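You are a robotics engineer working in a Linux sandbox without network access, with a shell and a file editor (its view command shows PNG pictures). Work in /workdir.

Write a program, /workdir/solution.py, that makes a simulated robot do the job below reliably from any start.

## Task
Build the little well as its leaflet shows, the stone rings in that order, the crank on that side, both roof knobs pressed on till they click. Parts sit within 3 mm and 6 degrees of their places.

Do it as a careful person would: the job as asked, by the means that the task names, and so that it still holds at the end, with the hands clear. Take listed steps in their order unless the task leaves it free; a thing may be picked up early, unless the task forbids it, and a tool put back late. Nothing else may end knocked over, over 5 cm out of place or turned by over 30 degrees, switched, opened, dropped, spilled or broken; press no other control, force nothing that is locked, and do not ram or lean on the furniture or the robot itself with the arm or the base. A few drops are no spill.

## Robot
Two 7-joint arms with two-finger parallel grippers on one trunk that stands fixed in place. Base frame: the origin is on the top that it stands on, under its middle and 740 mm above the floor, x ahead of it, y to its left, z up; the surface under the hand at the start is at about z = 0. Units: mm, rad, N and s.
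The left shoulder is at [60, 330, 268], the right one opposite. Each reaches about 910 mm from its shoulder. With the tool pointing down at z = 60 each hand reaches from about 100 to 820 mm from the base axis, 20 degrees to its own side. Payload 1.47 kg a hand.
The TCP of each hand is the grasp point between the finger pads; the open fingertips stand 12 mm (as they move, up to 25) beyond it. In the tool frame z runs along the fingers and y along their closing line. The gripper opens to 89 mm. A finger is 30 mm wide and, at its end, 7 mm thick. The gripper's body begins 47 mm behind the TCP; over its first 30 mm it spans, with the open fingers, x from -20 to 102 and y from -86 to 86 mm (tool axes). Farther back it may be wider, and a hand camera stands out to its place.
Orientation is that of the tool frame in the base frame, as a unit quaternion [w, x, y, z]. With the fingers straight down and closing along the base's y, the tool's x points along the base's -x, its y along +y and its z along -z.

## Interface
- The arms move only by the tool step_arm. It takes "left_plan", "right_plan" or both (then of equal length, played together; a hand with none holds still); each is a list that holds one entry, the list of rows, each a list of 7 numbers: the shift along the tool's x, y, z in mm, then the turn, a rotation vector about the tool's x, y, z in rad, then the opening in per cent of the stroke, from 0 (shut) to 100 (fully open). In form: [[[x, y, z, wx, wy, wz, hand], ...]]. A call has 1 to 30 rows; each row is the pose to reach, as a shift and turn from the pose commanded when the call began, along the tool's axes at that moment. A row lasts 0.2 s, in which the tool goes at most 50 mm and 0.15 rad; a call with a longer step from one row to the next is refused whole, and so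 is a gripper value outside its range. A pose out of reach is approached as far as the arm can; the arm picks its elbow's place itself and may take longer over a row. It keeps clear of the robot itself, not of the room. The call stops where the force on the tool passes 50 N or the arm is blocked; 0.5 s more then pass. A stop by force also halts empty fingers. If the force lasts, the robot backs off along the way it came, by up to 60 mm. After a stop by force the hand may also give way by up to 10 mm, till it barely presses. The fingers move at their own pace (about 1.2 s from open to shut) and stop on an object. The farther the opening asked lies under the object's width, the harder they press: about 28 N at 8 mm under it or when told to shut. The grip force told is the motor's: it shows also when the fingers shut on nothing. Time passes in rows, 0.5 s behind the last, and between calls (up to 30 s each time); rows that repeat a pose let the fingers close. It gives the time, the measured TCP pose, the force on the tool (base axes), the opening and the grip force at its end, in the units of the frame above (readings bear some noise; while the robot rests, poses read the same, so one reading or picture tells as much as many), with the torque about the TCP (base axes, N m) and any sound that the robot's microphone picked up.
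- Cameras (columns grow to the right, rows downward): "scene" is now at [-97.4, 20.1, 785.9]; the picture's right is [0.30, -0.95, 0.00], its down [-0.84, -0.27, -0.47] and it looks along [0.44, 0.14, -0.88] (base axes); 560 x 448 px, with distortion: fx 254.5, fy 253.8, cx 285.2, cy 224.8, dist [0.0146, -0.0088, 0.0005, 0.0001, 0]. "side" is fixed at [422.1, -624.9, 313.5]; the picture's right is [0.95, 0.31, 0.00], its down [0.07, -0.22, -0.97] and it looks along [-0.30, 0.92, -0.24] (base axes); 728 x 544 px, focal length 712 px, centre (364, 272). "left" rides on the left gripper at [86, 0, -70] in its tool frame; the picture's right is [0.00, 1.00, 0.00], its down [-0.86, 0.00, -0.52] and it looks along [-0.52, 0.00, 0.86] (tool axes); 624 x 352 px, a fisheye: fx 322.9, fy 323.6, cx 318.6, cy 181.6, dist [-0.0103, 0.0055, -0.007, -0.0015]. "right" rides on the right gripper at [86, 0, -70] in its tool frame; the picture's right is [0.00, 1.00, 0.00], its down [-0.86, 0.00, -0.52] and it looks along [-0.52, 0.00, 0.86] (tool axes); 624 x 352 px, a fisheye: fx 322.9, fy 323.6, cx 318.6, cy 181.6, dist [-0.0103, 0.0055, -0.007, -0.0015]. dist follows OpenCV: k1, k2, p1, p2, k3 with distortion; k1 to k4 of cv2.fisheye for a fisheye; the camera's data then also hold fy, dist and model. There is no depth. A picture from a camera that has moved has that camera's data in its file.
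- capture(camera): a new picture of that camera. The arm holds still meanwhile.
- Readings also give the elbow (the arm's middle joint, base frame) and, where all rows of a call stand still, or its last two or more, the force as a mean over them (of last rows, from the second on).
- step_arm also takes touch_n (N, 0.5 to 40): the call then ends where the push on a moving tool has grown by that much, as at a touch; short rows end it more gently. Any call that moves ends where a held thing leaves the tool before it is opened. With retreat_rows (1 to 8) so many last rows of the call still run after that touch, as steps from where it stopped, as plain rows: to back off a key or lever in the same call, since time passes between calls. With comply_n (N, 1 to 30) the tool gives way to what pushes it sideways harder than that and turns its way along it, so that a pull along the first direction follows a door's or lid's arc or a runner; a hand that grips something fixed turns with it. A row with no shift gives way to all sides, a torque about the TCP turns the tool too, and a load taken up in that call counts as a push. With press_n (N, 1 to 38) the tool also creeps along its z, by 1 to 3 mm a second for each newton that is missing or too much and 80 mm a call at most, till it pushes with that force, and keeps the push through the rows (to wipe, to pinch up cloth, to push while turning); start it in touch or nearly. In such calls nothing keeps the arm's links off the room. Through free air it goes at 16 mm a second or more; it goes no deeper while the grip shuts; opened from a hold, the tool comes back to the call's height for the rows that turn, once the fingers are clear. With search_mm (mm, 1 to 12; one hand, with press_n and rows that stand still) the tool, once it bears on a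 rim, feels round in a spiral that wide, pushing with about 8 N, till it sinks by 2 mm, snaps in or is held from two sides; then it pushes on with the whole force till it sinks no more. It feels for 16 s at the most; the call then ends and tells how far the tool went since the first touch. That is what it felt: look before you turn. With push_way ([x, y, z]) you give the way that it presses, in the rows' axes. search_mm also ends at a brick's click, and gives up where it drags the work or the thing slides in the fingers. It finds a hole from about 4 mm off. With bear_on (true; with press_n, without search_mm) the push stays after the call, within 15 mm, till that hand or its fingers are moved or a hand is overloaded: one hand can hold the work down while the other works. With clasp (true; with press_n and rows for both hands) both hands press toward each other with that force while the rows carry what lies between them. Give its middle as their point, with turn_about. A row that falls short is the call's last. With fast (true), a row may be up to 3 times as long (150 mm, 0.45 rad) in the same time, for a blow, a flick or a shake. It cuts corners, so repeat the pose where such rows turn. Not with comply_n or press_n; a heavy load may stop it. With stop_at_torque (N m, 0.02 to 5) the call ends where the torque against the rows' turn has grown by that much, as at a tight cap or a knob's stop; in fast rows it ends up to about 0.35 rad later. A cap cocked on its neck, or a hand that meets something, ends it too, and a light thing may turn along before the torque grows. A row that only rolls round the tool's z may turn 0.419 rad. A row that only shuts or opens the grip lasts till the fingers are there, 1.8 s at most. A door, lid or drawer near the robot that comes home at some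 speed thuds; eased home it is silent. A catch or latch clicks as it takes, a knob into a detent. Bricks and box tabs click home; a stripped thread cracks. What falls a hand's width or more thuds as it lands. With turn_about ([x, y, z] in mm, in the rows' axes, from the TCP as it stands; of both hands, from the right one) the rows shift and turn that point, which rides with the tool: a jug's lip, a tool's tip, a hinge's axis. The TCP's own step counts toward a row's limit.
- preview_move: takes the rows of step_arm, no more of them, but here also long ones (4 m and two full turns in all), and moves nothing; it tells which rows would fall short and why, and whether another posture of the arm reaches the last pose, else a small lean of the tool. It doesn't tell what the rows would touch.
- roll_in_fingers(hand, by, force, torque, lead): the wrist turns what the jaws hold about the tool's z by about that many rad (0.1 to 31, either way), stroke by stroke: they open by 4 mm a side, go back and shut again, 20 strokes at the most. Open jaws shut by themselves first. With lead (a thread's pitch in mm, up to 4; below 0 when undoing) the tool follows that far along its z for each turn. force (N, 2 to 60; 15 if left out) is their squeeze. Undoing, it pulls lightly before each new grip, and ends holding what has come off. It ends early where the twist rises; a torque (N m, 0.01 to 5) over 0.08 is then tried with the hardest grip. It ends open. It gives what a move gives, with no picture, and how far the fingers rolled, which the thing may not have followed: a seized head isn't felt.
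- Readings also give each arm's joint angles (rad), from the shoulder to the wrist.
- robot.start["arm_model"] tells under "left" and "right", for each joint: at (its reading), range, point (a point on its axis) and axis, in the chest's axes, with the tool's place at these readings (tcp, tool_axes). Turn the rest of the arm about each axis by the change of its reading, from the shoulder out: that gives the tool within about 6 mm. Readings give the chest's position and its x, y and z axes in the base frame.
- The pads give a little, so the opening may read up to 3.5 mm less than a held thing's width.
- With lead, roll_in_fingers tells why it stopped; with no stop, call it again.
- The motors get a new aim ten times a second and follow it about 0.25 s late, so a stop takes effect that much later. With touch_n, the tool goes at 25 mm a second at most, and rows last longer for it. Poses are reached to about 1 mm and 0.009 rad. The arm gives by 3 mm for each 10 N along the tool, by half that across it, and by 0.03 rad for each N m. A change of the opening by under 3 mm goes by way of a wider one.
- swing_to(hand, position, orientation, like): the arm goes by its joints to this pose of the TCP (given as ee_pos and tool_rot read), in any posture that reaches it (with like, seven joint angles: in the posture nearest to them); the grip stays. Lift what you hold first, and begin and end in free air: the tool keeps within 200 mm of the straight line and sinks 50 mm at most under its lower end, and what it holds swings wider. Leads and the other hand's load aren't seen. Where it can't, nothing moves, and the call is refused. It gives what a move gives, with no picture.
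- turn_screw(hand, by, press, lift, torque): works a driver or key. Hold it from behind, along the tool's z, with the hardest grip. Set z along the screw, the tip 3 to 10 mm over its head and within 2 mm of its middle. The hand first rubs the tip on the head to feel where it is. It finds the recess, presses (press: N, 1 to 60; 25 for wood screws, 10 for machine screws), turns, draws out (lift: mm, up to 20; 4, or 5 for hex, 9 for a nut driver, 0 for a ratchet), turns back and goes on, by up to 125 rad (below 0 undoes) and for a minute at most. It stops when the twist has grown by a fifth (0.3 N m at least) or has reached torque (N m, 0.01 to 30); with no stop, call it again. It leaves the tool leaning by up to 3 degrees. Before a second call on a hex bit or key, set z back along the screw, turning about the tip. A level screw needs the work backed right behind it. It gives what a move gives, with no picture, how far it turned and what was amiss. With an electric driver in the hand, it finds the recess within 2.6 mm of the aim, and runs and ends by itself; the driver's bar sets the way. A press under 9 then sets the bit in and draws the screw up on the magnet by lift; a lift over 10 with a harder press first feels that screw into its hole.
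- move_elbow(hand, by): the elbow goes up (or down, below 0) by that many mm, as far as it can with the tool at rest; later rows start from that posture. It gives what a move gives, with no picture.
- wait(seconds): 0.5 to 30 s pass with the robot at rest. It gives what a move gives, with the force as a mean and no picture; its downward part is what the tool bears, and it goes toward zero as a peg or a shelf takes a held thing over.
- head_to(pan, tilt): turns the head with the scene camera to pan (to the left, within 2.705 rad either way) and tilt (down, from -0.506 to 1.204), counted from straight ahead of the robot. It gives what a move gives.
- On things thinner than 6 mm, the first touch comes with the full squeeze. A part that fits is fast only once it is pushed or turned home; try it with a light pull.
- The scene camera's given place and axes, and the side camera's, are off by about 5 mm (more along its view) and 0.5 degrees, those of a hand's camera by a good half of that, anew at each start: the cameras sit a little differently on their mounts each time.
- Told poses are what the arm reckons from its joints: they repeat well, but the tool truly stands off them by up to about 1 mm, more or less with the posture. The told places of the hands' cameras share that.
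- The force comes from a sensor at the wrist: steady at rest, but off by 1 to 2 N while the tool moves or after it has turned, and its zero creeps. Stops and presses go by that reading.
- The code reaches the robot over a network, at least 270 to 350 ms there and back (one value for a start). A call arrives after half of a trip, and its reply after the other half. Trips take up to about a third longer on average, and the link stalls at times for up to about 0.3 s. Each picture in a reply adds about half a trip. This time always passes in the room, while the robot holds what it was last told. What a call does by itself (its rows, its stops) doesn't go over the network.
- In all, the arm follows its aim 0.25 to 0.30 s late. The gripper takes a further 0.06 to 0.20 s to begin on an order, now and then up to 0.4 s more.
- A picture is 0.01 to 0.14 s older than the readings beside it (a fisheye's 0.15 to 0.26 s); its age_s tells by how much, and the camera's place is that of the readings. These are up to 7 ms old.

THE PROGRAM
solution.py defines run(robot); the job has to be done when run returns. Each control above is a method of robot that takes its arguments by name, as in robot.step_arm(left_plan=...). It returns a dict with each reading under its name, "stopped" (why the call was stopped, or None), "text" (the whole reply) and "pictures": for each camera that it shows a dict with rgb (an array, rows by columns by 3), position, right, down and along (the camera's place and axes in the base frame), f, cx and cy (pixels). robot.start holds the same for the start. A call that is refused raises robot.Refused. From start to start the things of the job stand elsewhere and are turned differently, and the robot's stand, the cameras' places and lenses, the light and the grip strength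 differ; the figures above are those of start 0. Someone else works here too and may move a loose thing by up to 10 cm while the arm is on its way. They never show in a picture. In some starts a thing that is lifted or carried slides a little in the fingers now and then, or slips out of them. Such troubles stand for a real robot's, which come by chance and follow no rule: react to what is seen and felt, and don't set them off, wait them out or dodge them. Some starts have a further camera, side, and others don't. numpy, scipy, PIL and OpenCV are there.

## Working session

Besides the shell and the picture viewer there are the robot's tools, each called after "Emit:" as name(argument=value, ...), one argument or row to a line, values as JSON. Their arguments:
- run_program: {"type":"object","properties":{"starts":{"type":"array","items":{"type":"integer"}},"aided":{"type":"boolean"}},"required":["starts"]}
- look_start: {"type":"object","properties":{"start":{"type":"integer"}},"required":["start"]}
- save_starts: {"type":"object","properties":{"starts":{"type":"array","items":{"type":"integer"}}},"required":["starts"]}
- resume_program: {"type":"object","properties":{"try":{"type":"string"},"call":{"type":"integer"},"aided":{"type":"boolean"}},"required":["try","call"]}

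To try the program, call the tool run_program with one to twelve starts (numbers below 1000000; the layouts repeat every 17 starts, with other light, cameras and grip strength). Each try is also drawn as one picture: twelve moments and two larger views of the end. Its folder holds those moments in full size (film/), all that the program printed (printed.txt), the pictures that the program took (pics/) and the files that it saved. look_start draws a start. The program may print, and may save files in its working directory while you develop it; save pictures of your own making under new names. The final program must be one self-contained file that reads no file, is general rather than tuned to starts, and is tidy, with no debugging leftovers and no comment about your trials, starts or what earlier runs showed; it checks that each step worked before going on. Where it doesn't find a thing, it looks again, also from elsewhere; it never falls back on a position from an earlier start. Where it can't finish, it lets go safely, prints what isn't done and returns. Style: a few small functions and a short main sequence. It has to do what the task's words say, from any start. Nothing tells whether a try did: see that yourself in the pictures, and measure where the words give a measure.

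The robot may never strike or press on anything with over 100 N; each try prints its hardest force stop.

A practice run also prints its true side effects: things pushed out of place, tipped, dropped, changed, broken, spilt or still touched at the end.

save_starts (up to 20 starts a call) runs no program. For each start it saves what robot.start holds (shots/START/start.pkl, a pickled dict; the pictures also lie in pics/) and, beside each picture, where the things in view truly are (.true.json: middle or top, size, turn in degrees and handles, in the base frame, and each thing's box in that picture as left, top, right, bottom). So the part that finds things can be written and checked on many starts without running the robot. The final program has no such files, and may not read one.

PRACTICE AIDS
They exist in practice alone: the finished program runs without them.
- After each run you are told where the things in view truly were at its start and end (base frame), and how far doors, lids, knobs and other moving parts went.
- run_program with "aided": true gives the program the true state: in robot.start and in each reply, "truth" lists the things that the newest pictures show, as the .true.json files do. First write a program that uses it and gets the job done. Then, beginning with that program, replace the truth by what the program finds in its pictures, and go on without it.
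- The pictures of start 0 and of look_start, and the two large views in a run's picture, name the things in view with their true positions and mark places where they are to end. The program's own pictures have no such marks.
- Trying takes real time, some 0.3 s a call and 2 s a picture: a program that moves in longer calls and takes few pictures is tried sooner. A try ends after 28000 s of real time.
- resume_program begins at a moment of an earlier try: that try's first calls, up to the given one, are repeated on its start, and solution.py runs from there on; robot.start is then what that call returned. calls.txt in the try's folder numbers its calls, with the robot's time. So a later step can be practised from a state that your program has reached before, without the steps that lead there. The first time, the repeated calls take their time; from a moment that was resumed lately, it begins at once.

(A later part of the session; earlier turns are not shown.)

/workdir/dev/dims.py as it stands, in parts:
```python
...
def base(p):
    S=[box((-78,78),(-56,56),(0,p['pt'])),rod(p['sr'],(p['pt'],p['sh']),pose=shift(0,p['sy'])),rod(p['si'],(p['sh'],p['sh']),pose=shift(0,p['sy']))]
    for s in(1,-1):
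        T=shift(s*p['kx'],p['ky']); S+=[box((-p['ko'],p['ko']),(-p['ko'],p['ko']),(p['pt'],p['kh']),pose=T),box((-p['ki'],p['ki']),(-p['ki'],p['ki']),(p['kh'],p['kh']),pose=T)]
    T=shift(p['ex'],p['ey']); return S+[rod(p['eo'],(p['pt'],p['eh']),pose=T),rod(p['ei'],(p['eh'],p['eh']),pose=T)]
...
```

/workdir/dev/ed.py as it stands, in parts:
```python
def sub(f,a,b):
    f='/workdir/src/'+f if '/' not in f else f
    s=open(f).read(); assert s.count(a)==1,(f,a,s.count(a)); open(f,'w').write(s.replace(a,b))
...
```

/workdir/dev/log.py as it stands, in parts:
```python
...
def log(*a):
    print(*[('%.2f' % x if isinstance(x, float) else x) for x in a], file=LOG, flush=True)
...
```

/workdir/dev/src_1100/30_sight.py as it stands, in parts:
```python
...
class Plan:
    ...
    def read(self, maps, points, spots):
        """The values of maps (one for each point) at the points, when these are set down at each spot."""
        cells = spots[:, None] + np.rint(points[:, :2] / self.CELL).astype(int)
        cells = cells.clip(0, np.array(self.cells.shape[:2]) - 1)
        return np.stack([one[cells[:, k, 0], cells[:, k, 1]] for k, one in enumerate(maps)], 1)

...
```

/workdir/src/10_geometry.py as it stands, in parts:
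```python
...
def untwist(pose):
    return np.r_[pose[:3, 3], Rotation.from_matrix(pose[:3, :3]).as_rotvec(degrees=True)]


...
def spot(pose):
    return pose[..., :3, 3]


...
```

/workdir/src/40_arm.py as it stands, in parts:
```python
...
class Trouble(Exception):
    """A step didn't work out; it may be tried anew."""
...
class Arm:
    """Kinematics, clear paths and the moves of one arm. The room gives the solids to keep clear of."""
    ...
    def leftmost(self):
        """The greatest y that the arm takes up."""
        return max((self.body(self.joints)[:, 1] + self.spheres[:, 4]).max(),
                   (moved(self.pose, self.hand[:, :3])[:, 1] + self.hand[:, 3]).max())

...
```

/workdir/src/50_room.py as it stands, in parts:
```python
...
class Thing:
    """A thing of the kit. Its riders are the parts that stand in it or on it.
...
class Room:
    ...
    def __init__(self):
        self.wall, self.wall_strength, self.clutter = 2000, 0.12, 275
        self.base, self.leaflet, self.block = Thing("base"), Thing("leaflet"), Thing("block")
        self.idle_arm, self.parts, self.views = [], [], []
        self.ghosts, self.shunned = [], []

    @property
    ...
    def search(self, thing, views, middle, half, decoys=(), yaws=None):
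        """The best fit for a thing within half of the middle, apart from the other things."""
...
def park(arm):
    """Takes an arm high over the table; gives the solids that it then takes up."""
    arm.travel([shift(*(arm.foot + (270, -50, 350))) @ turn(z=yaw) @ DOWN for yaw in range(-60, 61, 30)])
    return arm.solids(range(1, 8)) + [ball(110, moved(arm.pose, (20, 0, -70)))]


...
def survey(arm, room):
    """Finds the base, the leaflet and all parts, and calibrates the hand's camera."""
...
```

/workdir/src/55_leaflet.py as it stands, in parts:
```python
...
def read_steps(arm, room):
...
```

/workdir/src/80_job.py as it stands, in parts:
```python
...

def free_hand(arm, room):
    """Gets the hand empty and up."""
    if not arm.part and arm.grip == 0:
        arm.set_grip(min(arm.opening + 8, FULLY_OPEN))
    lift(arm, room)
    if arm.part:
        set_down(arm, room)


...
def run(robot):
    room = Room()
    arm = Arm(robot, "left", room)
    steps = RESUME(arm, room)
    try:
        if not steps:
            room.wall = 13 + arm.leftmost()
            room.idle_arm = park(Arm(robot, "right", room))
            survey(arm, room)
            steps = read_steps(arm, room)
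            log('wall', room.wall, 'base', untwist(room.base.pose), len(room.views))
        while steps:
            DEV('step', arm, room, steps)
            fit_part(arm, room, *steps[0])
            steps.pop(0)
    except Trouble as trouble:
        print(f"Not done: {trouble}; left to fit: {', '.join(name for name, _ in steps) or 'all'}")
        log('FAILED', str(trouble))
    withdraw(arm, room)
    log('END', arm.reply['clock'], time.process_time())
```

```bash
cd /workdir && ls runs | tail -40 && cat dev/z10.py && d=$(ls -d runs/*148* | head -1); echo $d; grep -n "" $d/log.txt | sed -n '/STEP 8/,$p' | grep -v "STOP step_arm\|truth-mine" | cut -c1-190 | head -120
```

```text
026_start87
026_start89
026_start90
026_start92
026_start94
026_start96
026_start97
026_start98
026_start99
027_start136
027_start137
027_start138
027_start140
027_start141
027_start143
027_start147
027_start148
027_start149
027_start150
027_start151
027_start152
029_start103
029_start116
029_start119
029_start134
029_start147
029_start151
030_start103
030_start119
030_start151
031_start151
032_start103
033_start103
034_start103
034_start69
034_start86
035_start103
035_start52
035_start69
035_start86
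import glob,re,numpy as np
for d in sorted(glob.glob('../runs/02[4-7]_start*')):
    try: t=open(d+'/log.txt').read()
    except: continue
    s=''
    for k in (5,6,7,8,9,10,11):
        m=re.search(r'== STEP %d .*?(?=== STEP|\Z)'%k,t,re.S)
        if not m: continue
        b=m.group(0); n=len(re.findall(r'^insert',b,re.M)); pre=b.split('\ninsert')[0]
        ps=re.findall(r'^  post (\S+) (\S+) \[\s*(\S+)\s+(\S+)\s*\]',pre,re.M)[-2:]
        s+=' %d:%d'%(k,n)
        if k in (8,9) and len(ps)==2: s+='(gap %.1f dy %.0f %.0f seen %s %s)'%(abs(float(ps[0][2])-float(ps[1][2])),float(ps[0][3])-20,float(ps[1][3])-20,ps[0][1],ps[1][1])
    print(d[8:].replace('start',''),s)
runs/027_start148
226:== STEP 8 beam clock 785.70 cpu 175.15 call 395
227:offer beam 1.90 beam 0.04
228:hold beam cost 1.86 ready True lean 0.00 [ 0.   -0.   26.99]
229:look beam 0.56 [-0.2   0.49  0.06] other 0.56 [408.9  316.84   0.     0.     0.   133.99]
230:between 0.67 of 0.65 1.00 [-0.31  0.25  0.01] hold [-0.   -0.   46.01]
231:shut 16.00 spin 0.00
234:hold firm 0.65 [-0.86  0.06  0.08] slid 0.71 [-1.25  1.36 -0.61] 
235:hold firm 0.54 [0.43 0.15 0.23] slid 0.55 [ 0.26  0.49 -0.03] 
236:base 0.45 0.95 [-0.15  0.42  0.07 -0.  ]
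237:  post 0.56 0.81 [53.59 12.2 ]
238:  post 0.45 1.60 [-51.54  14.26]
239:insert [0. 0.] short 0.28 of 45 foot [ 1.03 -0.11]
240:base 0.42 0.95 [0.14 0.1  0.2  0.06]
241:  post 0.63 0.37 [60.3  13.36]
242:  post 0.41 1.16 [-52.27  20.55]
243:check 0.56 1.77 [ 0.62 -1.3   0.18 -2.03  0.26 -0.38]
244:== STEP 9 roof clock 835.10 cpu 180.58 call 426
245:offer roof 4.74 roof 0.00
246:hold roof cost 4.73 ready True lean 0.00 [ 0.   -0.   53.47]
247:look roof 0.43 [ 0.29  0.49 -0.21] other 0.44 [423.93 455.39   0.     0.     0.   170.27]
248:between 0.41 of 0.58 0.84 [-0.62 -1.13  0.02] hold [-0.    0.    9.73]
249:shut 14.00 spin 0.00
252:hold firm 0.53 [0.32 0.06 0.19] slid 0.55 [0.25 1.01 0.11] 
253:hold firm 0.58 [ 0.15  0.37 -0.12] slid 0.57 [ 0.18 -0.2  -0.11] 
254:base 0.36 0.48 [-0.6   0.78 -0.04  0.18]
255:  post 0.49 0.47 [57.99 14.26]
256:  post 0.48 0.63 [-51.92  19.27]
257:insert [0. 0.] short 35.05 of 35 foot [-2.58 -3.29]
260:hold firm 0.60 [-0.37  0.02 -0.23] slid 0.60 [-0.36 -0.38 -0.21] 
261:insert [0. 0.] short 34.72 of 35 foot [-3.24 -3.46]
264:hold firm 0.61 [-0.23  0.32  0.17] slid 0.61 [-0.25  0.22  0.17] 
265:insert [0.9 0. ] short 34.55 of 35 foot [-3.47 -2.05]
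268:hold firm 0.61 [ 0.16 -0.38  0.19] slid 0.61 [0.15 0.15 0.2 ] 
269:insert [-0.9  0. ] short 35.25 of 35 foot [-2.6  -3.43]
272:hold firm 0.60 [-0.13  0.27 -0.05] slid 0.60 [-0.14 -0.11 -0.05] 
273:insert [0.  0.9] short 34.13 of 35 foot [-3.97 -3.35]
276:hold firm 0.61 [ 0.17 -0.11  0.57] slid 0.61 [ 0.19 -0.33  0.6 ] 
277:insert [ 0.  -0.9] short 34.77 of 35 foot [-2.84 -2.65]
280:hold firm 0.60 [ 0.62 -0.3   0.04] slid 0.60 [ 0.63 -0.12  0.05] 
281:insert [1.8 0. ] short 35.04 of 35 foot [-3.03 -3.08]
284:hold firm 0.59 [-0.34  0.33  0.43] slid 0.59 [-0.33 -0.18  0.44] 
285:insert [-1.8  0. ] short 35.68 of 35 foot [-2.81 -3.15]
288:hold firm 0.58 [-0.11 -0.05 -0.06] slid 0.58 [-0.12  0.08 -0.05] 
289:insert [0.9 0.9] short 34.72 of 35 foot [-3.98 -2.85]
292:hold firm 0.61 [ 0.35 -0.28  0.47] slid 0.61 [0.35 0.05 0.48] 
293:insert [-0.9 -0.9] short 35.48 of 35 foot [-2.81 -3.48]
296:hold firm 0.59 [-0.34  0.59 -0.02] slid 0.59 [-0.33 -0.32 -0.03] 
297:insert [ 0.9 -0.9] short 34.01 of 35 foot [-2.18 -2.5 ]
300:hold firm 0.60 [ 0.04 -0.36  0.48] slid 0.60 [0.03 0.31 0.47] 
301:insert [-0.9  0.9] short 35.48 of 35 foot [-2.53 -3.98]
304:hold firm 0.57 [ 0.03 -0.11 -0.11] slid 0.57 [ 0.04 -0.13 -0.12] 
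305:TROUBLE the roof didn't go in 955.10 [304.2 194.7 229.6]
307:hold firm 0.57 [-0.1   0.01 -0.01] slid 0.57 [-0.1  -0.01 -0.  ] 
308:set down roof [346.97 -40.73  -0.98] tilt 0.00 18.03
309:offer roof 0.67 roof 0.01
310:hold roof cost 0.65 ready True lean 0.00 [ 0.   -0.   53.47]
311:look roof 0.52 [-0.73 -0.71  0.1 ] other 0.47 [364.63 -11.51   0.     0.     0.    60.04]
312:between 0.53 of 0.57 0.84 [-0.22  0.15 -0.  ] hold [  0.   -0.  119.9]
313:shut 14.00 spin -0.00
316:hold firm 0.52 [ 2.7  -0.36  0.39] slid 0.56 [ 2.98 -0.69  0.14] 
317:hold firm 0.58 [ 0.3   0.47 -0.44] slid 0.58 [ 0.31 -0.17 -0.44] 
318:base 0.52 0.33 [ 1.09 -0.28  0.07  0.01]
319:  post 0.59 0.53 [51.86 14.89]
320:  post 0.46 0.43 [-52.17  16.3 ]
321:insert [0. 0.] short 0.14 of 35 foot [ 1.12 -0.44]
322:base 0.53 0.56 [-0.47 -0.72  0.02 -0.14]
323:  post 0.64 0.12 [52.17 20.56]
324:  post 0.29 0.07 [-50.34  21.79]
325:check 0.49 1.65 [ 0.23  1.5   0.87 -0.08 -0.02  0.18]
326:== STEP 10 knob clock 1030.40 cpu 208.58 call 555
327:offer knob 5.93 knob 0.03
328:offer knob 6.37 knob 0.03
329:hold knob cost 5.89 ready True lean 8.00 [ 0.81  0.81 29.83]
330:look knob 0.53 [-0.14 -0.3   0.  ] other 0.53 [221.71  54.21   0.     0.     0.     0.  ]
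331:between 0.40 of 0.64 1.00 [ 0.12  0.43 -0.  ] hold [ -3.14  -7.58 -44.93]
332:shut 14.40 spin -0.00
335:hold firm 0.45 [-1.27  1.55 -0.41] slid 0.45 [-1.27 -0.06 -3.06] 
336:hold firm 0.36 [ 0.39 -0.2  -0.24] slid 0.48 [  0.39  -0.01 -57.48] SLID
337:TROUBLE the knob has turned in the fingers 1069.00 [305.1 249.6 218. ]
339:hold firm 0.52 [-0.62  0.06 -0.05] slid 0.52 [-0.4  -0.25 -0.06] 
340:set down knob [348.96 -38.36   3.83] tilt 28.00 37.92
341:find knob [False] 0 0.00 None
342:hunch knob 1 0.65 [342.34 -49.59   0.     0.     0.     0.  ]
343:above 0.61 [342.13 -49.81   0.     0.     0.     0.  ]
344:examined 4 views [(np.float64(0.55), 0), (np.float64(0.55), 0), (np.float64(0.55), 0), (np.float64(0.25), 116), (np.float64(0.24), 116), (np.float64(0.24), 116), (np.float64(0.23), 116),
345:find knob [True] 1 0.55 [341.96 -49.64   0.     0.     0.     0.  ]
346:    truth roof knob [342. -47.   9.] 97.00 0
347:    truth roof knob [182. -47.   9.] 48.00 0
348:offer knob 4.70 knob 0.02
349:hold knob cost 4.69 ready True lean 8.00 [ 0.    1.14 29.83]
350:look knob 0.51 [-0.31  0.19  0.  ] other 0.51 [341.65 -49.45   0.     0.     0.     0.  ]
351:between 0.44 of 0.62 1.00 [0.26 1.02 0.01] hold [ -6.28  -6.28 -89.84]
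352:shut 14.40 spin 0.00
355:hold firm 0.37 [-0.29 -1.78 -0.25] slid 0.48 [ -1.07   0.93 -57.85] 
356:hold firm 0.39 [-0.18  0.08 -0.33] slid 0.42 [ 0.04 -0.2  -2.76] 
357:base 0.38 0.43 [ 0.37  0.   -0.15 -0.09]
358:  roof 0.51 1.88 [ -0.08  21.68 127.17   0.6    0.     0.33]
359:  TEXT heard: snap
360:insert [0. 0.] short 0.79 of 7 foot [ 0.75 -0.07]
361:base 0.37 0.44 [-0.15  0.02 -0.14  0.  ]
362:  roof 0.52 1.80 [ -0.32  21.46 127.33   0.55   0.     0.41]
363:check 0.50 2.00 [-0.87  0.03  1.    0.04 -0.57 -0.  ]
364:== STEP 11 knob clock 1172.10 cpu 243.63 call 623
365:offer knob 7.23 knob 0.00
366:hold knob cost 7.34 ready True lean 8.00 [-0.99  0.57 29.83]
367:look knob 0.53 [-0.05 -1.36  0.  ] other 0.53 [182.32 -48.88   0.     0.     0.     0.  ]
368:between 0.38 of 0.60 1.00 [ 0.16 -0.01  0.  ] hold [-2.09  7.82 29.95]
369:shut 14.40 spin 0.00
372:hold firm 0.42 [ 0.03 -1.76 -0.09] slid 0.49 [ -1.81   1.42 -38.1 ] 
373:hold firm 0.58 [-0.22  0.2  -0.2 ] slid 0.58 [-0.32  0.12 -0.86] 
374:base 0.49 0.73 [0.61 0.51 0.03 0.16]
375:  roof 0.46 1.62 [ -0.27  21.44 127.58   0.54   0.     0.26]
376:  TEXT heard: snap
377:insert [0. 0.] short 0.93 of 7 foot [ 0.98 -0.22]
378:base 0.50 0.73 [-0.21 -0.19 -0.02  0.  ]
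379:  roof 0.46 1.57 [ -0.42  21.54 127.47   0.45   0.     0.39]
380:check 0.45 2.00 [ 0.85  0.25  1.32 -2.2   0.57 -0.  ]
381:END 1227.50 252.18
```

```bash
cd /workdir/dev && python3 z10.py; cat dryall.sh; cat ed.py
```

```text
024_57  8:4(gap 105.1 dy -3 -6 seen 0.89 1.51) 9:1(gap 103.9 dy 0 0 seen 0.50 0.71) 10:1 11:1
025_68  5:1 6:2 7:0
025_69  5:2 6:1 7:1 8:1(gap 104.2 dy -4 -3 seen 1.34 1.59) 9:1(gap 104.0 dy -1 -1 seen 0.67 0.83) 10:1 11:0
025_70  5:2 6:0
025_71 
025_72  5:1 6:1 7:1 8:1(gap 103.9 dy -6 -4 seen 1.52 1.30) 9:1(gap 103.3 dy -5 -4 seen 0.47 0.69) 10:1 11:12
025_73 
025_75 
025_76  5:1 6:3 7:1 8:1(gap 106.0 dy -1 -2 seen 1.54 1.32) 9:1(gap 104.0 dy -0 -1 seen 0.53 0.73) 10:1 11:84
025_77  5:3 6:1 7:1 8:1(gap 103.3 dy -1 -1 seen 1.31 1.59) 9:1(gap 103.0 dy -1 -0 seen 0.69 0.50) 10:12
025_78  5:1 6:6 7:1 8:1(gap 104.7 dy -2 -2 seen 1.54 1.31) 9:1(gap 104.3 dy -1 -1 seen 0.51 0.75) 10:22
025_80 
025_83  5:1 6:6 7:1 8:1(gap 103.6 dy -5 -3 seen 1.30 1.59) 9:1(gap 103.5 dy 0 -0 seen 0.60 0.55) 10:1
026_134  5:2 6:1 7:1 8:1(gap 103.8 dy -6 -6 seen 0.98 1.58) 9:0
026_85  5:1 6:0
026_86  5:5 6:0
026_87  5:13 6:2 7:1 8:1(gap 103.1 dy -3 -4 seen 1.55 1.31) 9:1(gap 103.7 dy 0 -1 seen 0.54 0.58) 10:1 11:1
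026_89  5:2 6:11 7:1 8:1(gap 103.2 dy -5 -2 seen 1.55 1.28) 9:1(gap 103.7 dy -0 1 seen 0.48 0.79) 10:1 11:1
026_90  5:0
026_92  5:1 6:0
026_94  5:1 6:6 7:1 8:1(gap 104.0 dy -3 -6 seen 1.57 0.68) 9:1(gap 102.4 dy 1 2 seen 0.50 0.39) 10:1 11:1
026_96  5:1 6:2 7:1 8:1(gap 105.9 dy -1 -1 seen 1.57 0.92) 9:1(gap 105.2 dy -0 -1 seen 0.54 0.61) 10:0 11:1
026_97  5:1 6:18 7:1 8:1(gap 103.6 dy -1 -1 seen 1.54 1.29) 9:1(gap 103.8 dy -1 -0 seen 0.83 0.48) 10:1 11:1
026_98  5:2 6:4 7:1 8:1(gap 106.4 dy -4 -6 seen 1.34 1.62) 9:1(gap 104.9 dy 1 0 seen 0.77 0.52) 10:1 11:1
026_99 
027_136  5:3 6:3 7:1 8:1(gap 105.9 dy -6 -6 seen 1.35 1.58) 9:1(gap 103.4 dy -8 -7 seen 0.70 0.89) 10:1 11:1
027_137  5:1 6:2 7:1 8:1(gap 104.1 dy -4 -3 seen 1.36 1.59) 9:1(gap 103.9 dy -4 -4 seen 0.80 0.94) 10:1 11:1
027_138  5:1 6:14 7:1 8:1(gap 104.0 dy -6 -4 seen 1.54 1.34) 9:1(gap 103.4 dy -1 -0 seen 0.57 0.49) 10:1 11:1
027_140  5:4 6:6 7:1 8:1(gap 104.9 dy -0 -1 seen 1.54 1.34) 9:1(gap 104.3 dy 0 0 seen 0.78 0.46) 10:1 11:2
027_141  5:1 6:1 7:1 8:1(gap 104.3 dy -6 -6 seen 1.33 1.59) 9:1(gap 103.6 dy 1 -1 seen 0.57 0.62) 10:1 11:1
027_143  5:1 6:1 7:1 8:1(gap 103.7 dy -7 -7 seen 1.30 1.58) 9:1(gap 103.6 dy 0 0 seen 1.01 0.46) 10:1 11:1
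027_147 
027_148  5:14 6:3 7:1 8:1(gap 105.1 dy -8 -6 seen 0.81 1.60) 9:13(gap 109.9 dy -6 -1 seen 0.47 0.63) 10:1 11:1
027_149  5:1 6:2 7:1 8:1(gap 103.6 dy -4 -6 seen 1.33 1.59) 9:1(gap 103.8 dy -1 -0 seen 0.70 0.47) 10:1 11:1
027_150  5:3 6:2 7:1 8:1(gap 103.6 dy -1 -2 seen 1.57 1.36) 9:1(gap 103.4 dy -0 -0 seen 0.92 0.71) 10:1 11:1
027_151 
027_152  5:3 6:5 7:1 8:1(gap 106.7 dy -2 -1 seen 0.88 1.63) 9:1(gap 104.7 dy -1 1 seen 0.50 0.67) 10:1 11:1
cd /workdir/dev; export OMP_NUM_THREADS=1 OPENBLAS_NUM_THREADS=1; (python3 dry.py 0 2 4 6 8 10 12 14 16 > o1.txt 2>&1 &  python3 dry.py 1 3 5 7 9 11 13 15 > o2.txt 2>&1; wait); cat o1.txt o2.txt | awk '/layout|FAIL|Trying|limit|Error|File|set down|Could/ || / c [3-9][0-9]\]| c 1[0-9][0-9]/ || (NF>5 && (($(NF-2)<22) || ($(NF-4)>5) || ($NF>9)))' | uniq
def sub(f,a,b):
    f='/workdir/src/'+f if '/' not in f else f
    s=open(f).read(); assert s.count(a)==1,(f,a,s.count(a)); open(f,'w').write(s.replace(a,b))
def between(f,a,b,new):
    f='/workdir/src/'+f if '/' not in f else f
    s=open(f).read(); i=s.index(a); j=s.index(b,i) if b else len(s); open(f,'w').write(s[:i]+new+s[j:])
```

```bash
cd /workdir/dev && cat > z11.py <<'E'
import glob,re,numpy as np
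for d in sorted(glob.glob('../runs/02[5-7]_start*')):
    try: t=open(d+'/log.txt').read()
    except: continue
    for k in (5,6):
        m=re.search(r'== STEP %d .*?(?=== STEP|\Z)'%k,t,re.S)
        if not m: continue
        b=m.group(0)
        ins=re.findall(r'^insert \[(.*?)\] short (\S+) of \S+ foot \[(.*?)\]',b,re.M)
        if not ins: continue
        h=re.findall(r'^hold post .*lean (\S+)',b,re.M)
        print(d[8:].replace('start',''),k,'lean',h[-1] if h else '', ' | '.join('%s:%.1f'%(','.join('%.0f'%(float(x)/0.9) for x in n.split()),float(s)) for n,s,f in ins))
E
python3 z11.py | cut -c1-260
```

```text
025_68 5 lean 0.00 0,0:0.9
025_68 6 lean 24.00 0,0:17.3 | 0,0:0.7
025_69 5 lean 0.00 0,0:18.3 | 0,0:0.4
025_69 6 lean 0.00 0,0:0.1
025_70 5 lean 0.00 0,0:18.3 | 0,0:0.4
025_72 5 lean 8.00 0,0:0.2
025_72 6 lean 32.00 0,0:1.1
025_76 5 lean 0.00 0,0:0.2
025_76 6 lean 0.00 0,0:20.3 | 0,0:17.9 | 1,0:0.7
025_77 5 lean 24.00 0,0:18.0 | 0,0:18.4 | 1,0:1.1
025_77 6 lean 32.00 0,0:0.7
025_78 5 lean 0.00 0,0:0.4
025_78 6 lean 32.00 0,0:59.3 | 0,0:59.0 | 0,0:18.4 | 0,0:18.6 | 1,0:17.9 | -1,0:0.3
025_83 5 lean 0.00 0,0:0.2
025_83 6 lean 0.00 0,0:18.3 | 0,0:17.7 | 1,0:17.8 | -1,0:17.8 | 0,1:17.4 | 0,-1:0.6
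026_134 5 lean 0.00 0,0:17.8 | 0,0:0.1
026_134 6 lean 0.00 0,0:-2.4
026_85 5 lean 0.00 0,0:0.3
026_86 5 lean 0.00 0,0:18.4 | 0,0:17.9 | 1,0:17.8 | -1,0:17.1 | 0,1:0.6
026_87 5 lean 0.00 0,0:17.1 | 0,0:18.1 | 1,0:18.1 | -1,0:18.0 | 0,1:17.9 | 0,-1:17.9 | 2,0:18.0 | -2,0:17.2 | 1,1:18.0 | -1,-1:18.0 | 1,-1:17.9 | -1,1:16.7 | 0,0:0.6
026_87 6 lean 0.00 0,0:17.8 | 0,0:0.1
026_89 5 lean 8.00 0,0:18.3 | 0,0:0.3
026_89 6 lean 0.00 0,0:17.5 | 0,0:17.3 | 1,0:17.2 | -1,0:18.4 | 0,1:17.1 | 0,-1:17.1 | 2,0:18.2 | -2,0:18.4 | 1,1:18.0 | -1,-1:17.6 | 1,-1:0.5
026_92 5 lean 24.00 0,0:1.1
026_94 5 lean 0.00 0,0:-0.1
026_94 6 lean 24.00 0,0:17.8 | 0,0:17.8 | 1,0:18.1 | -1,0:18.2 | 0,1:18.1 | 0,-1:0.8
026_96 5 lean 0.00 0,0:0.3
026_96 6 lean 8.00 0,0:18.0 | 0,0:1.0
026_97 5 lean 0.00 0,0:-0.5
026_97 6 lean 0.00 0,0:59.9 | 0,0:58.6 | 1,0:61.7 | -1,0:61.2 | 0,1:61.0 | 0,0:21.0 | 0,0:17.6 | 1,0:16.9 | -1,0:17.0 | 0,1:17.0 | 0,-1:16.6 | 2,0:16.8 | -2,0:17.1 | 1,1:16.7 | -1,-1:16.7 | 1,-1:17.1 | -1,1:16.6 | 0,0:0.1
026_98 5 lean 0.00 0,0:18.1 | 0,0:0.2
026_98 6 lean 0.00 0,0:16.9 | 0,0:15.8 | 1,0:16.7 | -1,0:-1.0
027_136 5 lean 0.00 0,0:17.5 | 0,0:17.0 | 1,0:-0.5
027_136 6 lean 24.00 0,0:17.9 | 0,0:18.4 | 1,0:0.3
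027_137 5 lean 0.00 0,0:0.2
027_137 6 lean 0.00 0,0:16.7 | 0,0:-0.1
027_138 5 lean 0.00 0,0:0.4
027_138 6 lean 32.00 0,0:18.3 | 0,0:17.9 | 1,0:18.0 | -1,0:18.4 | 0,1:18.1 | 0,-1:18.1 | 2,0:17.8 | -2,0:18.3 | 1,1:18.4 | -1,-1:21.7 | 1,-1:18.2 | -1,1:18.1 | 0,0:17.5 | 0,0:-0.2
027_140 5 lean 8.00 0,0:17.6 | 0,0:17.6 | 1,0:17.7 | -1,0:-0.8
027_140 6 lean 24.00 0,0:16.6 | 0,0:17.1 | 1,0:17.0 | -1,0:17.1 | 0,1:16.6 | 0,-1:-0.4
027_141 5 lean 0.00 0,0:0.1
027_141 6 lean 0.00 0,0:0.2
027_143 5 lean 0.00 0,0:0.2
027_143 6 lean 16.00 0,0:0.9
027_148 5 lean 0.00 0,0:17.7 | 0,0:17.0 | 1,0:17.6 | -1,0:16.5 | 0,1:17.1 | 0,-1:17.3 | 2,0:17.6 | -2,0:17.7 | 1,1:17.8 | -1,-1:17.1 | 1,-1:17.6 | -1,1:17.6 | 0,0:16.5 | 0,0:-0.2
027_148 6 lean 0.00 0,0:17.5 | 0,0:17.7 | 1,0:-0.4
027_149 5 lean 0.00 0,0:0.9
027_149 6 lean 0.00 0,0:18.3 | 0,0:0.3
027_150 5 lean 0.00 0,0:19.0 | 0,0:17.9 | 1,0:0.9
027_150 6 lean 16.00 0,0:17.7 | 0,0:0.5
027_152 5 lean 0.00 0,0:17.7 | 0,0:17.9 | 1,0:1.1
027_152 6 lean 0.00 0,0:18.7 | 0,0:18.6 | 1,0:18.1 | -1,0:18.8 | 0,1:-0.1
```

```bash
cd /workdir/dev && cp -r ../src src_1420 && python3 - <<'E'
from ed import *
sub('50_room.py','''        self.wall, self.wall_strength, self.clutter = 2000, 0.12, 275
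        self.base, self.leaflet, self.block = Thing("base"), Thing("leaflet"), Thing("block")
        self.idle_arm, self.parts, self.views = [], [], []
        self.ghosts, self.shunned = [], []
''','''        self.wall, self.wall_strength, self.idle_arm = 2000, 0.12, []
        self.forget_kit()

    def forget_kit(self):
        self.base, self.leaflet, self.block = Thing("base"), Thing("leaflet"), Thing("block")
        self.clutter, self.parts, self.views = 275, [], []
        self.ghosts, self.shunned = [], []
''')
sub('80_job.py','''def free_hand(arm, room):''','''def prepare(arm, room):
    """Looks the kit over and reads the leaflet, anew after trouble; gives the steps."""
    room.wall = 13 + arm.leftmost()
    room.idle_arm = park(Arm(arm.robot, "right", room))
    for _ in range(3):
        try:
            survey(arm, room)
            return read_steps(arm, room)
        except Trouble as trouble:
            print(f"Looking anew: {trouble}")
            log('TROUBLE', str(trouble), arm.reply['clock'], spot(arm.pose))
            park(arm)
            room.forget_kit()
    raise Trouble("couldn't make out the kit and its leaflet")


def free_hand(arm, room):''')
sub('80_job.py','''        if not steps:
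            room.wall = 13 + arm.leftmost()
            room.idle_arm = park(Arm(robot, "right", room))
            survey(arm, room)
            steps = read_steps(arm, room)
            log('wall', room.wall, 'base', untwist(room.base.pose), len(room.views))
''','''        steps = steps or prepare(arm, room)
        log('wall', room.wall, 'base', untwist(room.base.pose), len(room.views))
''')
E
cat dry.py; cd .. && ./build.sh dev/log.py
```

```text
# planning only: kinematic fake robot, perfect perception
from data import *
import time,sys,copy
def quat(P): return np.roll(Rotation.from_matrix(P[:3,:3]).as_quat(),1).tolist()
class Dry:
    class Refused(Exception): pass
    def __init__(s,st):
        s.start=st; s.r={k:v for k,v in st.items() if k not in('pictures','arm_model')}; s.r['text']=''; s.r['stopped']=None; s.arms={}; s.width=0; s.calls=0; s.minwall=1e3; s.minself=1e3; s.trace=[]
    def set(s,h,j):
        a=s.arms[h]; P=a.tools(j); s.r=dict(s.r); s.r.update({h+'_joint angles':j.tolist(),h+'_ee_pos':spot(P).tolist(),h+'_tool_rot':quat(P)})
    def swing_to(s,hand,position,orientation,like): s.calls+=1; s.set(hand,np.array(like)); s.minself=min(s.minself,s.arms[hand].link_room(np.array([like]))[0]); s.trace.append(('swing',np.array(like))); return s.r
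    def preview_move(s,**k): return {'text':'every row is in reach'}
    def step_arm(s,left_plan,**o):
        s.calls+=1; a=s.arms['left']; j=np.array(s.r['left_joint angles']); P=a.aim
        for row in left_plan[0]:
            goal=P@twist([*row[:3],*np.degrees(row[3:6])]); j,miss=a.converge(j[None],goal[None],6); j=j[0]
            lr=a.link_room(j[None])[0]; s.minself=min(s.minself,lr)
            if miss[0]>2 or (j<a.limits[:,0]).any() or (j>a.limits[:,1]).any(): print('   !! limit',j,miss)
        s.set('left',j); s.r['left_gripper_width']=max(row[6]*.888,s.width if row[6]==0 else 0); return s.r
def setup(s,jitter=None):
    st=start(s); rb=Dry(st); room=Room(); arm=Arm(rb,'left',room); right=Arm(rb,'right',room); rb.arms=dict(left=arm,right=right)
    room.wall=13+arm.leftmost(); room.idle_arm=park(right); T=runtruth(s)
    room.base.pose=T['base'][0]; room.wall=spot(room.base.pose)[1]+340; room.leaflet.pose=T['leaflet'][0]; room.block.pose=T['block'][0]; room.clutter=55
    room.block.riders=[Thing('post',P) for P in T['post']]; room.parts=list(room.block.riders)+[Thing(k,P) for k in T if k not in('post','block','base','leaflet') for P in T[k]]
    return rb,arm,room
def patch(rb=None,verbose=False):
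  S.log=(lambda *a:print('     ',*[('%.2f'%x if isinstance(x,float) else x) for x in a]) if a[0] in ('offer','hold','set down') else None) if verbose else (lambda *a:print('[set down',a[1],a[2][:2].round(),'tilt %.0f]'%a[4],end=' ') if a[0]=='set down' else print('[%s lean %.0f c %.0f]'%(a[1],a[7],a[3]),end=' ') if a[0]=='hold' else print('[drag',*a[1:],']',end=' ') if a[0]=='drag' else None); S.DEV=lambda *a:None
  class NoView: screens=[]; arm=None
  def again(arm,room,part): arm.robot.width=part.kind.pinch.width; room.views.append(NoView())
  Arm.look=lambda s:NoView(); S.look_again=again; S.measure_hold=lambda *a:True; S.measure_base=lambda *a:None; S.measure_posts=lambda *a:None; S.faced=lambda n,p,*a:p
  S.fit=lambda shape,pose,*a,**k:Fit(pose,1.0,1.0); S.read_rings=lambda *a:['grey ring','cream ring','grey ring','red ring']; S.read_crank=lambda *a:0
  def insert(arm,room,place,goal,nudge):
    home=room.base.pose@goal@inv(arm.held); come_down(arm,home,5); arm.clicked=True; return 0
  S.insert=insert
  def find(arm,room,thing,around): thing.kind=KINDS[thing.name]; P=thing.haunts[-1]; thing.pose=P if abs(tilt(P)-90)<6 and thing.kind.lying else shift(*spot(P)[:2])@turn(z=heading(P))
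  S.find=find
  _drag=S.drag
  def drag(arm,room,part):
    ways=[]; log0=S.log; S.log=lambda *a:(ways.append(a[2]),log0(*a)); arm.robot.width=0
    try: _drag(arm,room,part)
    finally: S.log=log0
    part.pose=shift(*ways[0]*0.6)@part.haunts[-1]
  S.drag=drag
def build(rb,arm,room):
    for name,place in read_steps(arm,room):
        rb.minself=1e3; n=len(rb.trace); t1=time.process_time(); print('  ',name,end=' ')
        try: fit_part(arm,room,name,place)
        except Trouble as e: print('FAILED',e); break
        print('swings',len(rb.trace)-n,'room %.0f'%rb.minself,'cpu %.1f'%(time.process_time()-t1),flush=True)
    withdraw(arm,room)
if __name__=='__main__':
  patch()
  for s in map(int,sys.argv[1:]):
    rb,arm,room=setup(s); print('== layout',s); build(rb,arm,room)
```

```bash
cd /workdir && time bash dev/dryall.sh 2>&1 | cut -c1-200 | tail -80
```

```text
Still running in the background as job /tmp/bash_jobs.1000/89fdd98c3953 (pid 2023).
```

```bash
J=/tmp/bash_jobs.1000/89fdd98c3953; ls $J; cat $J/rc 2>/dev/null; cat $J/stdout | tail -80; cat $J/stderr; grep -c layout /workdir/dev/o1.txt /workdir/dev/o2.txt; ps aux | grep dry.py | head
```

```text
pid
rc
stderr
stdout
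waiter
0
== layout 0
   cream ring [cream ring lean 32 c 64] swings 4 room 40 cpu 6.1
   grey ring [grey ring lean 24 c 45] swings 3 room 31 cpu 5.6
   knob [knob lean 8 c 6] swings 4 room 58 cpu 10.1
== layout 2
   grey ring [grey ring lean 0 c 5] swings 3 room 36 cpu 9.9
   cream ring [post lean 0 c 54] [set down post [266. -40.] tilt 0] [cream ring lean 24 c 59] swings 5 room 22 cpu 9.5
   knob [knob lean 8 c 7] swings 2 room 59 cpu 10.1
   knob [knob lean 32 c 36] swings 4 room 60 cpu 6.3
== layout 4
   grey ring [grey ring lean 0 c 6] swings 3 room 26 cpu 10.0
   cream ring [cream ring lean 32 c 65] swings 4 room 46 cpu 6.1
   post [post lean 24 c 25] swings 3 room 16 cpu 2.3
   knob [knob lean 8 c 6] swings 4 room 48 cpu 11.6
== layout 6
   grey ring [grey ring lean 0 c 7] swings 3 room 40 cpu 10.3
   knob [knob lean 8 c 8] swings 4 room 35 cpu 9.8
== layout 8
   knob [knob lean 8 c 6] swings 3 room 51 cpu 10.6
== layout 10
   grey ring [grey ring lean 0 c 5] swings 2 room 46 cpu 9.2
   knob [knob lean 8 c 6] swings 4 room 58 cpu 10.4
== layout 12
   grey ring [post lean 0 c 56] [set down post [386.   0.] tilt 0] [grey ring lean 32 c 65] swings 6 room 17 cpu 8.4
   knob [knob lean 8 c 6] swings 4 room 51 cpu 11.3
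== layout 14
   cream ring [cream ring lean 32 c 69] swings 4 room 25 cpu 5.1
   knob [knob lean 8 c 7] swings 4 room 86 cpu 10.8
== layout 16
   grey ring [grey ring lean 0 c 4] swings 3 room 40 cpu 9.2
   knob [knob lean 8 c 7] swings 4 room 47 cpu 10.8
   knob [knob lean 32 c 36] swings 4 room 61 cpu 6.2
== layout 1
   grey ring [grey ring lean 0 c 3] swings 3 room 74 cpu 9.6
   cream ring [cream ring lean 32 c 73] swings 3 room 21 cpu 5.2
   knob [knob lean 8 c 6] swings 4 room 62 cpu 11.3
== layout 3
   grey ring [grey ring lean 0 c 6] swings 3 room 40 cpu 9.2
   beam [beam lean 32 c 33] swings 4 room 26 cpu 3.7
   knob [knob lean 8 c 9] swings 2 room 55 cpu 9.9
== layout 5
   grey ring [grey ring lean 0 c 3] swings 2 room 37 cpu 9.3
   cream ring [post lean 0 c 54] [set down post [266. -40.] tilt 0] [cream ring lean 32 c 86] swings 6 room 20 cpu 9.3
   knob [knob lean 8 c 6] swings 4 room 65 cpu 11.3
== layout 7
   grey ring [grey ring lean 0 c 6] swings 3 room 40 cpu 10.2
   cream ring [cream ring lean 16 c 31] swings 3 room 36 cpu 6.3
   post [post lean 16 c 23] swings 5 room 19 cpu 2.5
   knob [knob lean 8 c 7] swings 3 room 60 cpu 10.3
== layout 9
   knob [knob lean 8 c 7] swings 4 room 51 cpu 10.1
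== layout 11
   grey ring [grey ring lean 0 c 4] swings 2 room 36 cpu 9.2
   cream ring [cream ring lean 16 c 34] swings 3 room 42 cpu 5.9
   red ring [red ring lean 0 c 21] swings 7 room 23 cpu 15.8
   knob [knob lean 8 c 6] swings 3 room 51 cpu 10.3
== layout 13
   cream ring [cream ring lean 16 c 33] swings 2 room 30 cpu 5.7
   grey ring [post lean 8 c 58] [set down post [246. -40.] tilt 0] [grey ring lean 32 c 60] swings 8 room 28 cpu 9.3
   knob [knob lean 8 c 7] swings 2 room 60 cpu 9.6
== layout 15
   knob [knob lean 8 c 7] swings 4 room 60 cpu 9.9
   knob [knob lean 32 c 43] swings 4 room 14 cpu 6.2

real	9m59.579s
user	18m33.516s
sys	0m8.003s
/workdir/dev/o1.txt:9
/workdir/dev/o2.txt:8
agent     2154  0.0  0.0   4320  2640 ?        S    15:03   0:00 grep dry.py
```

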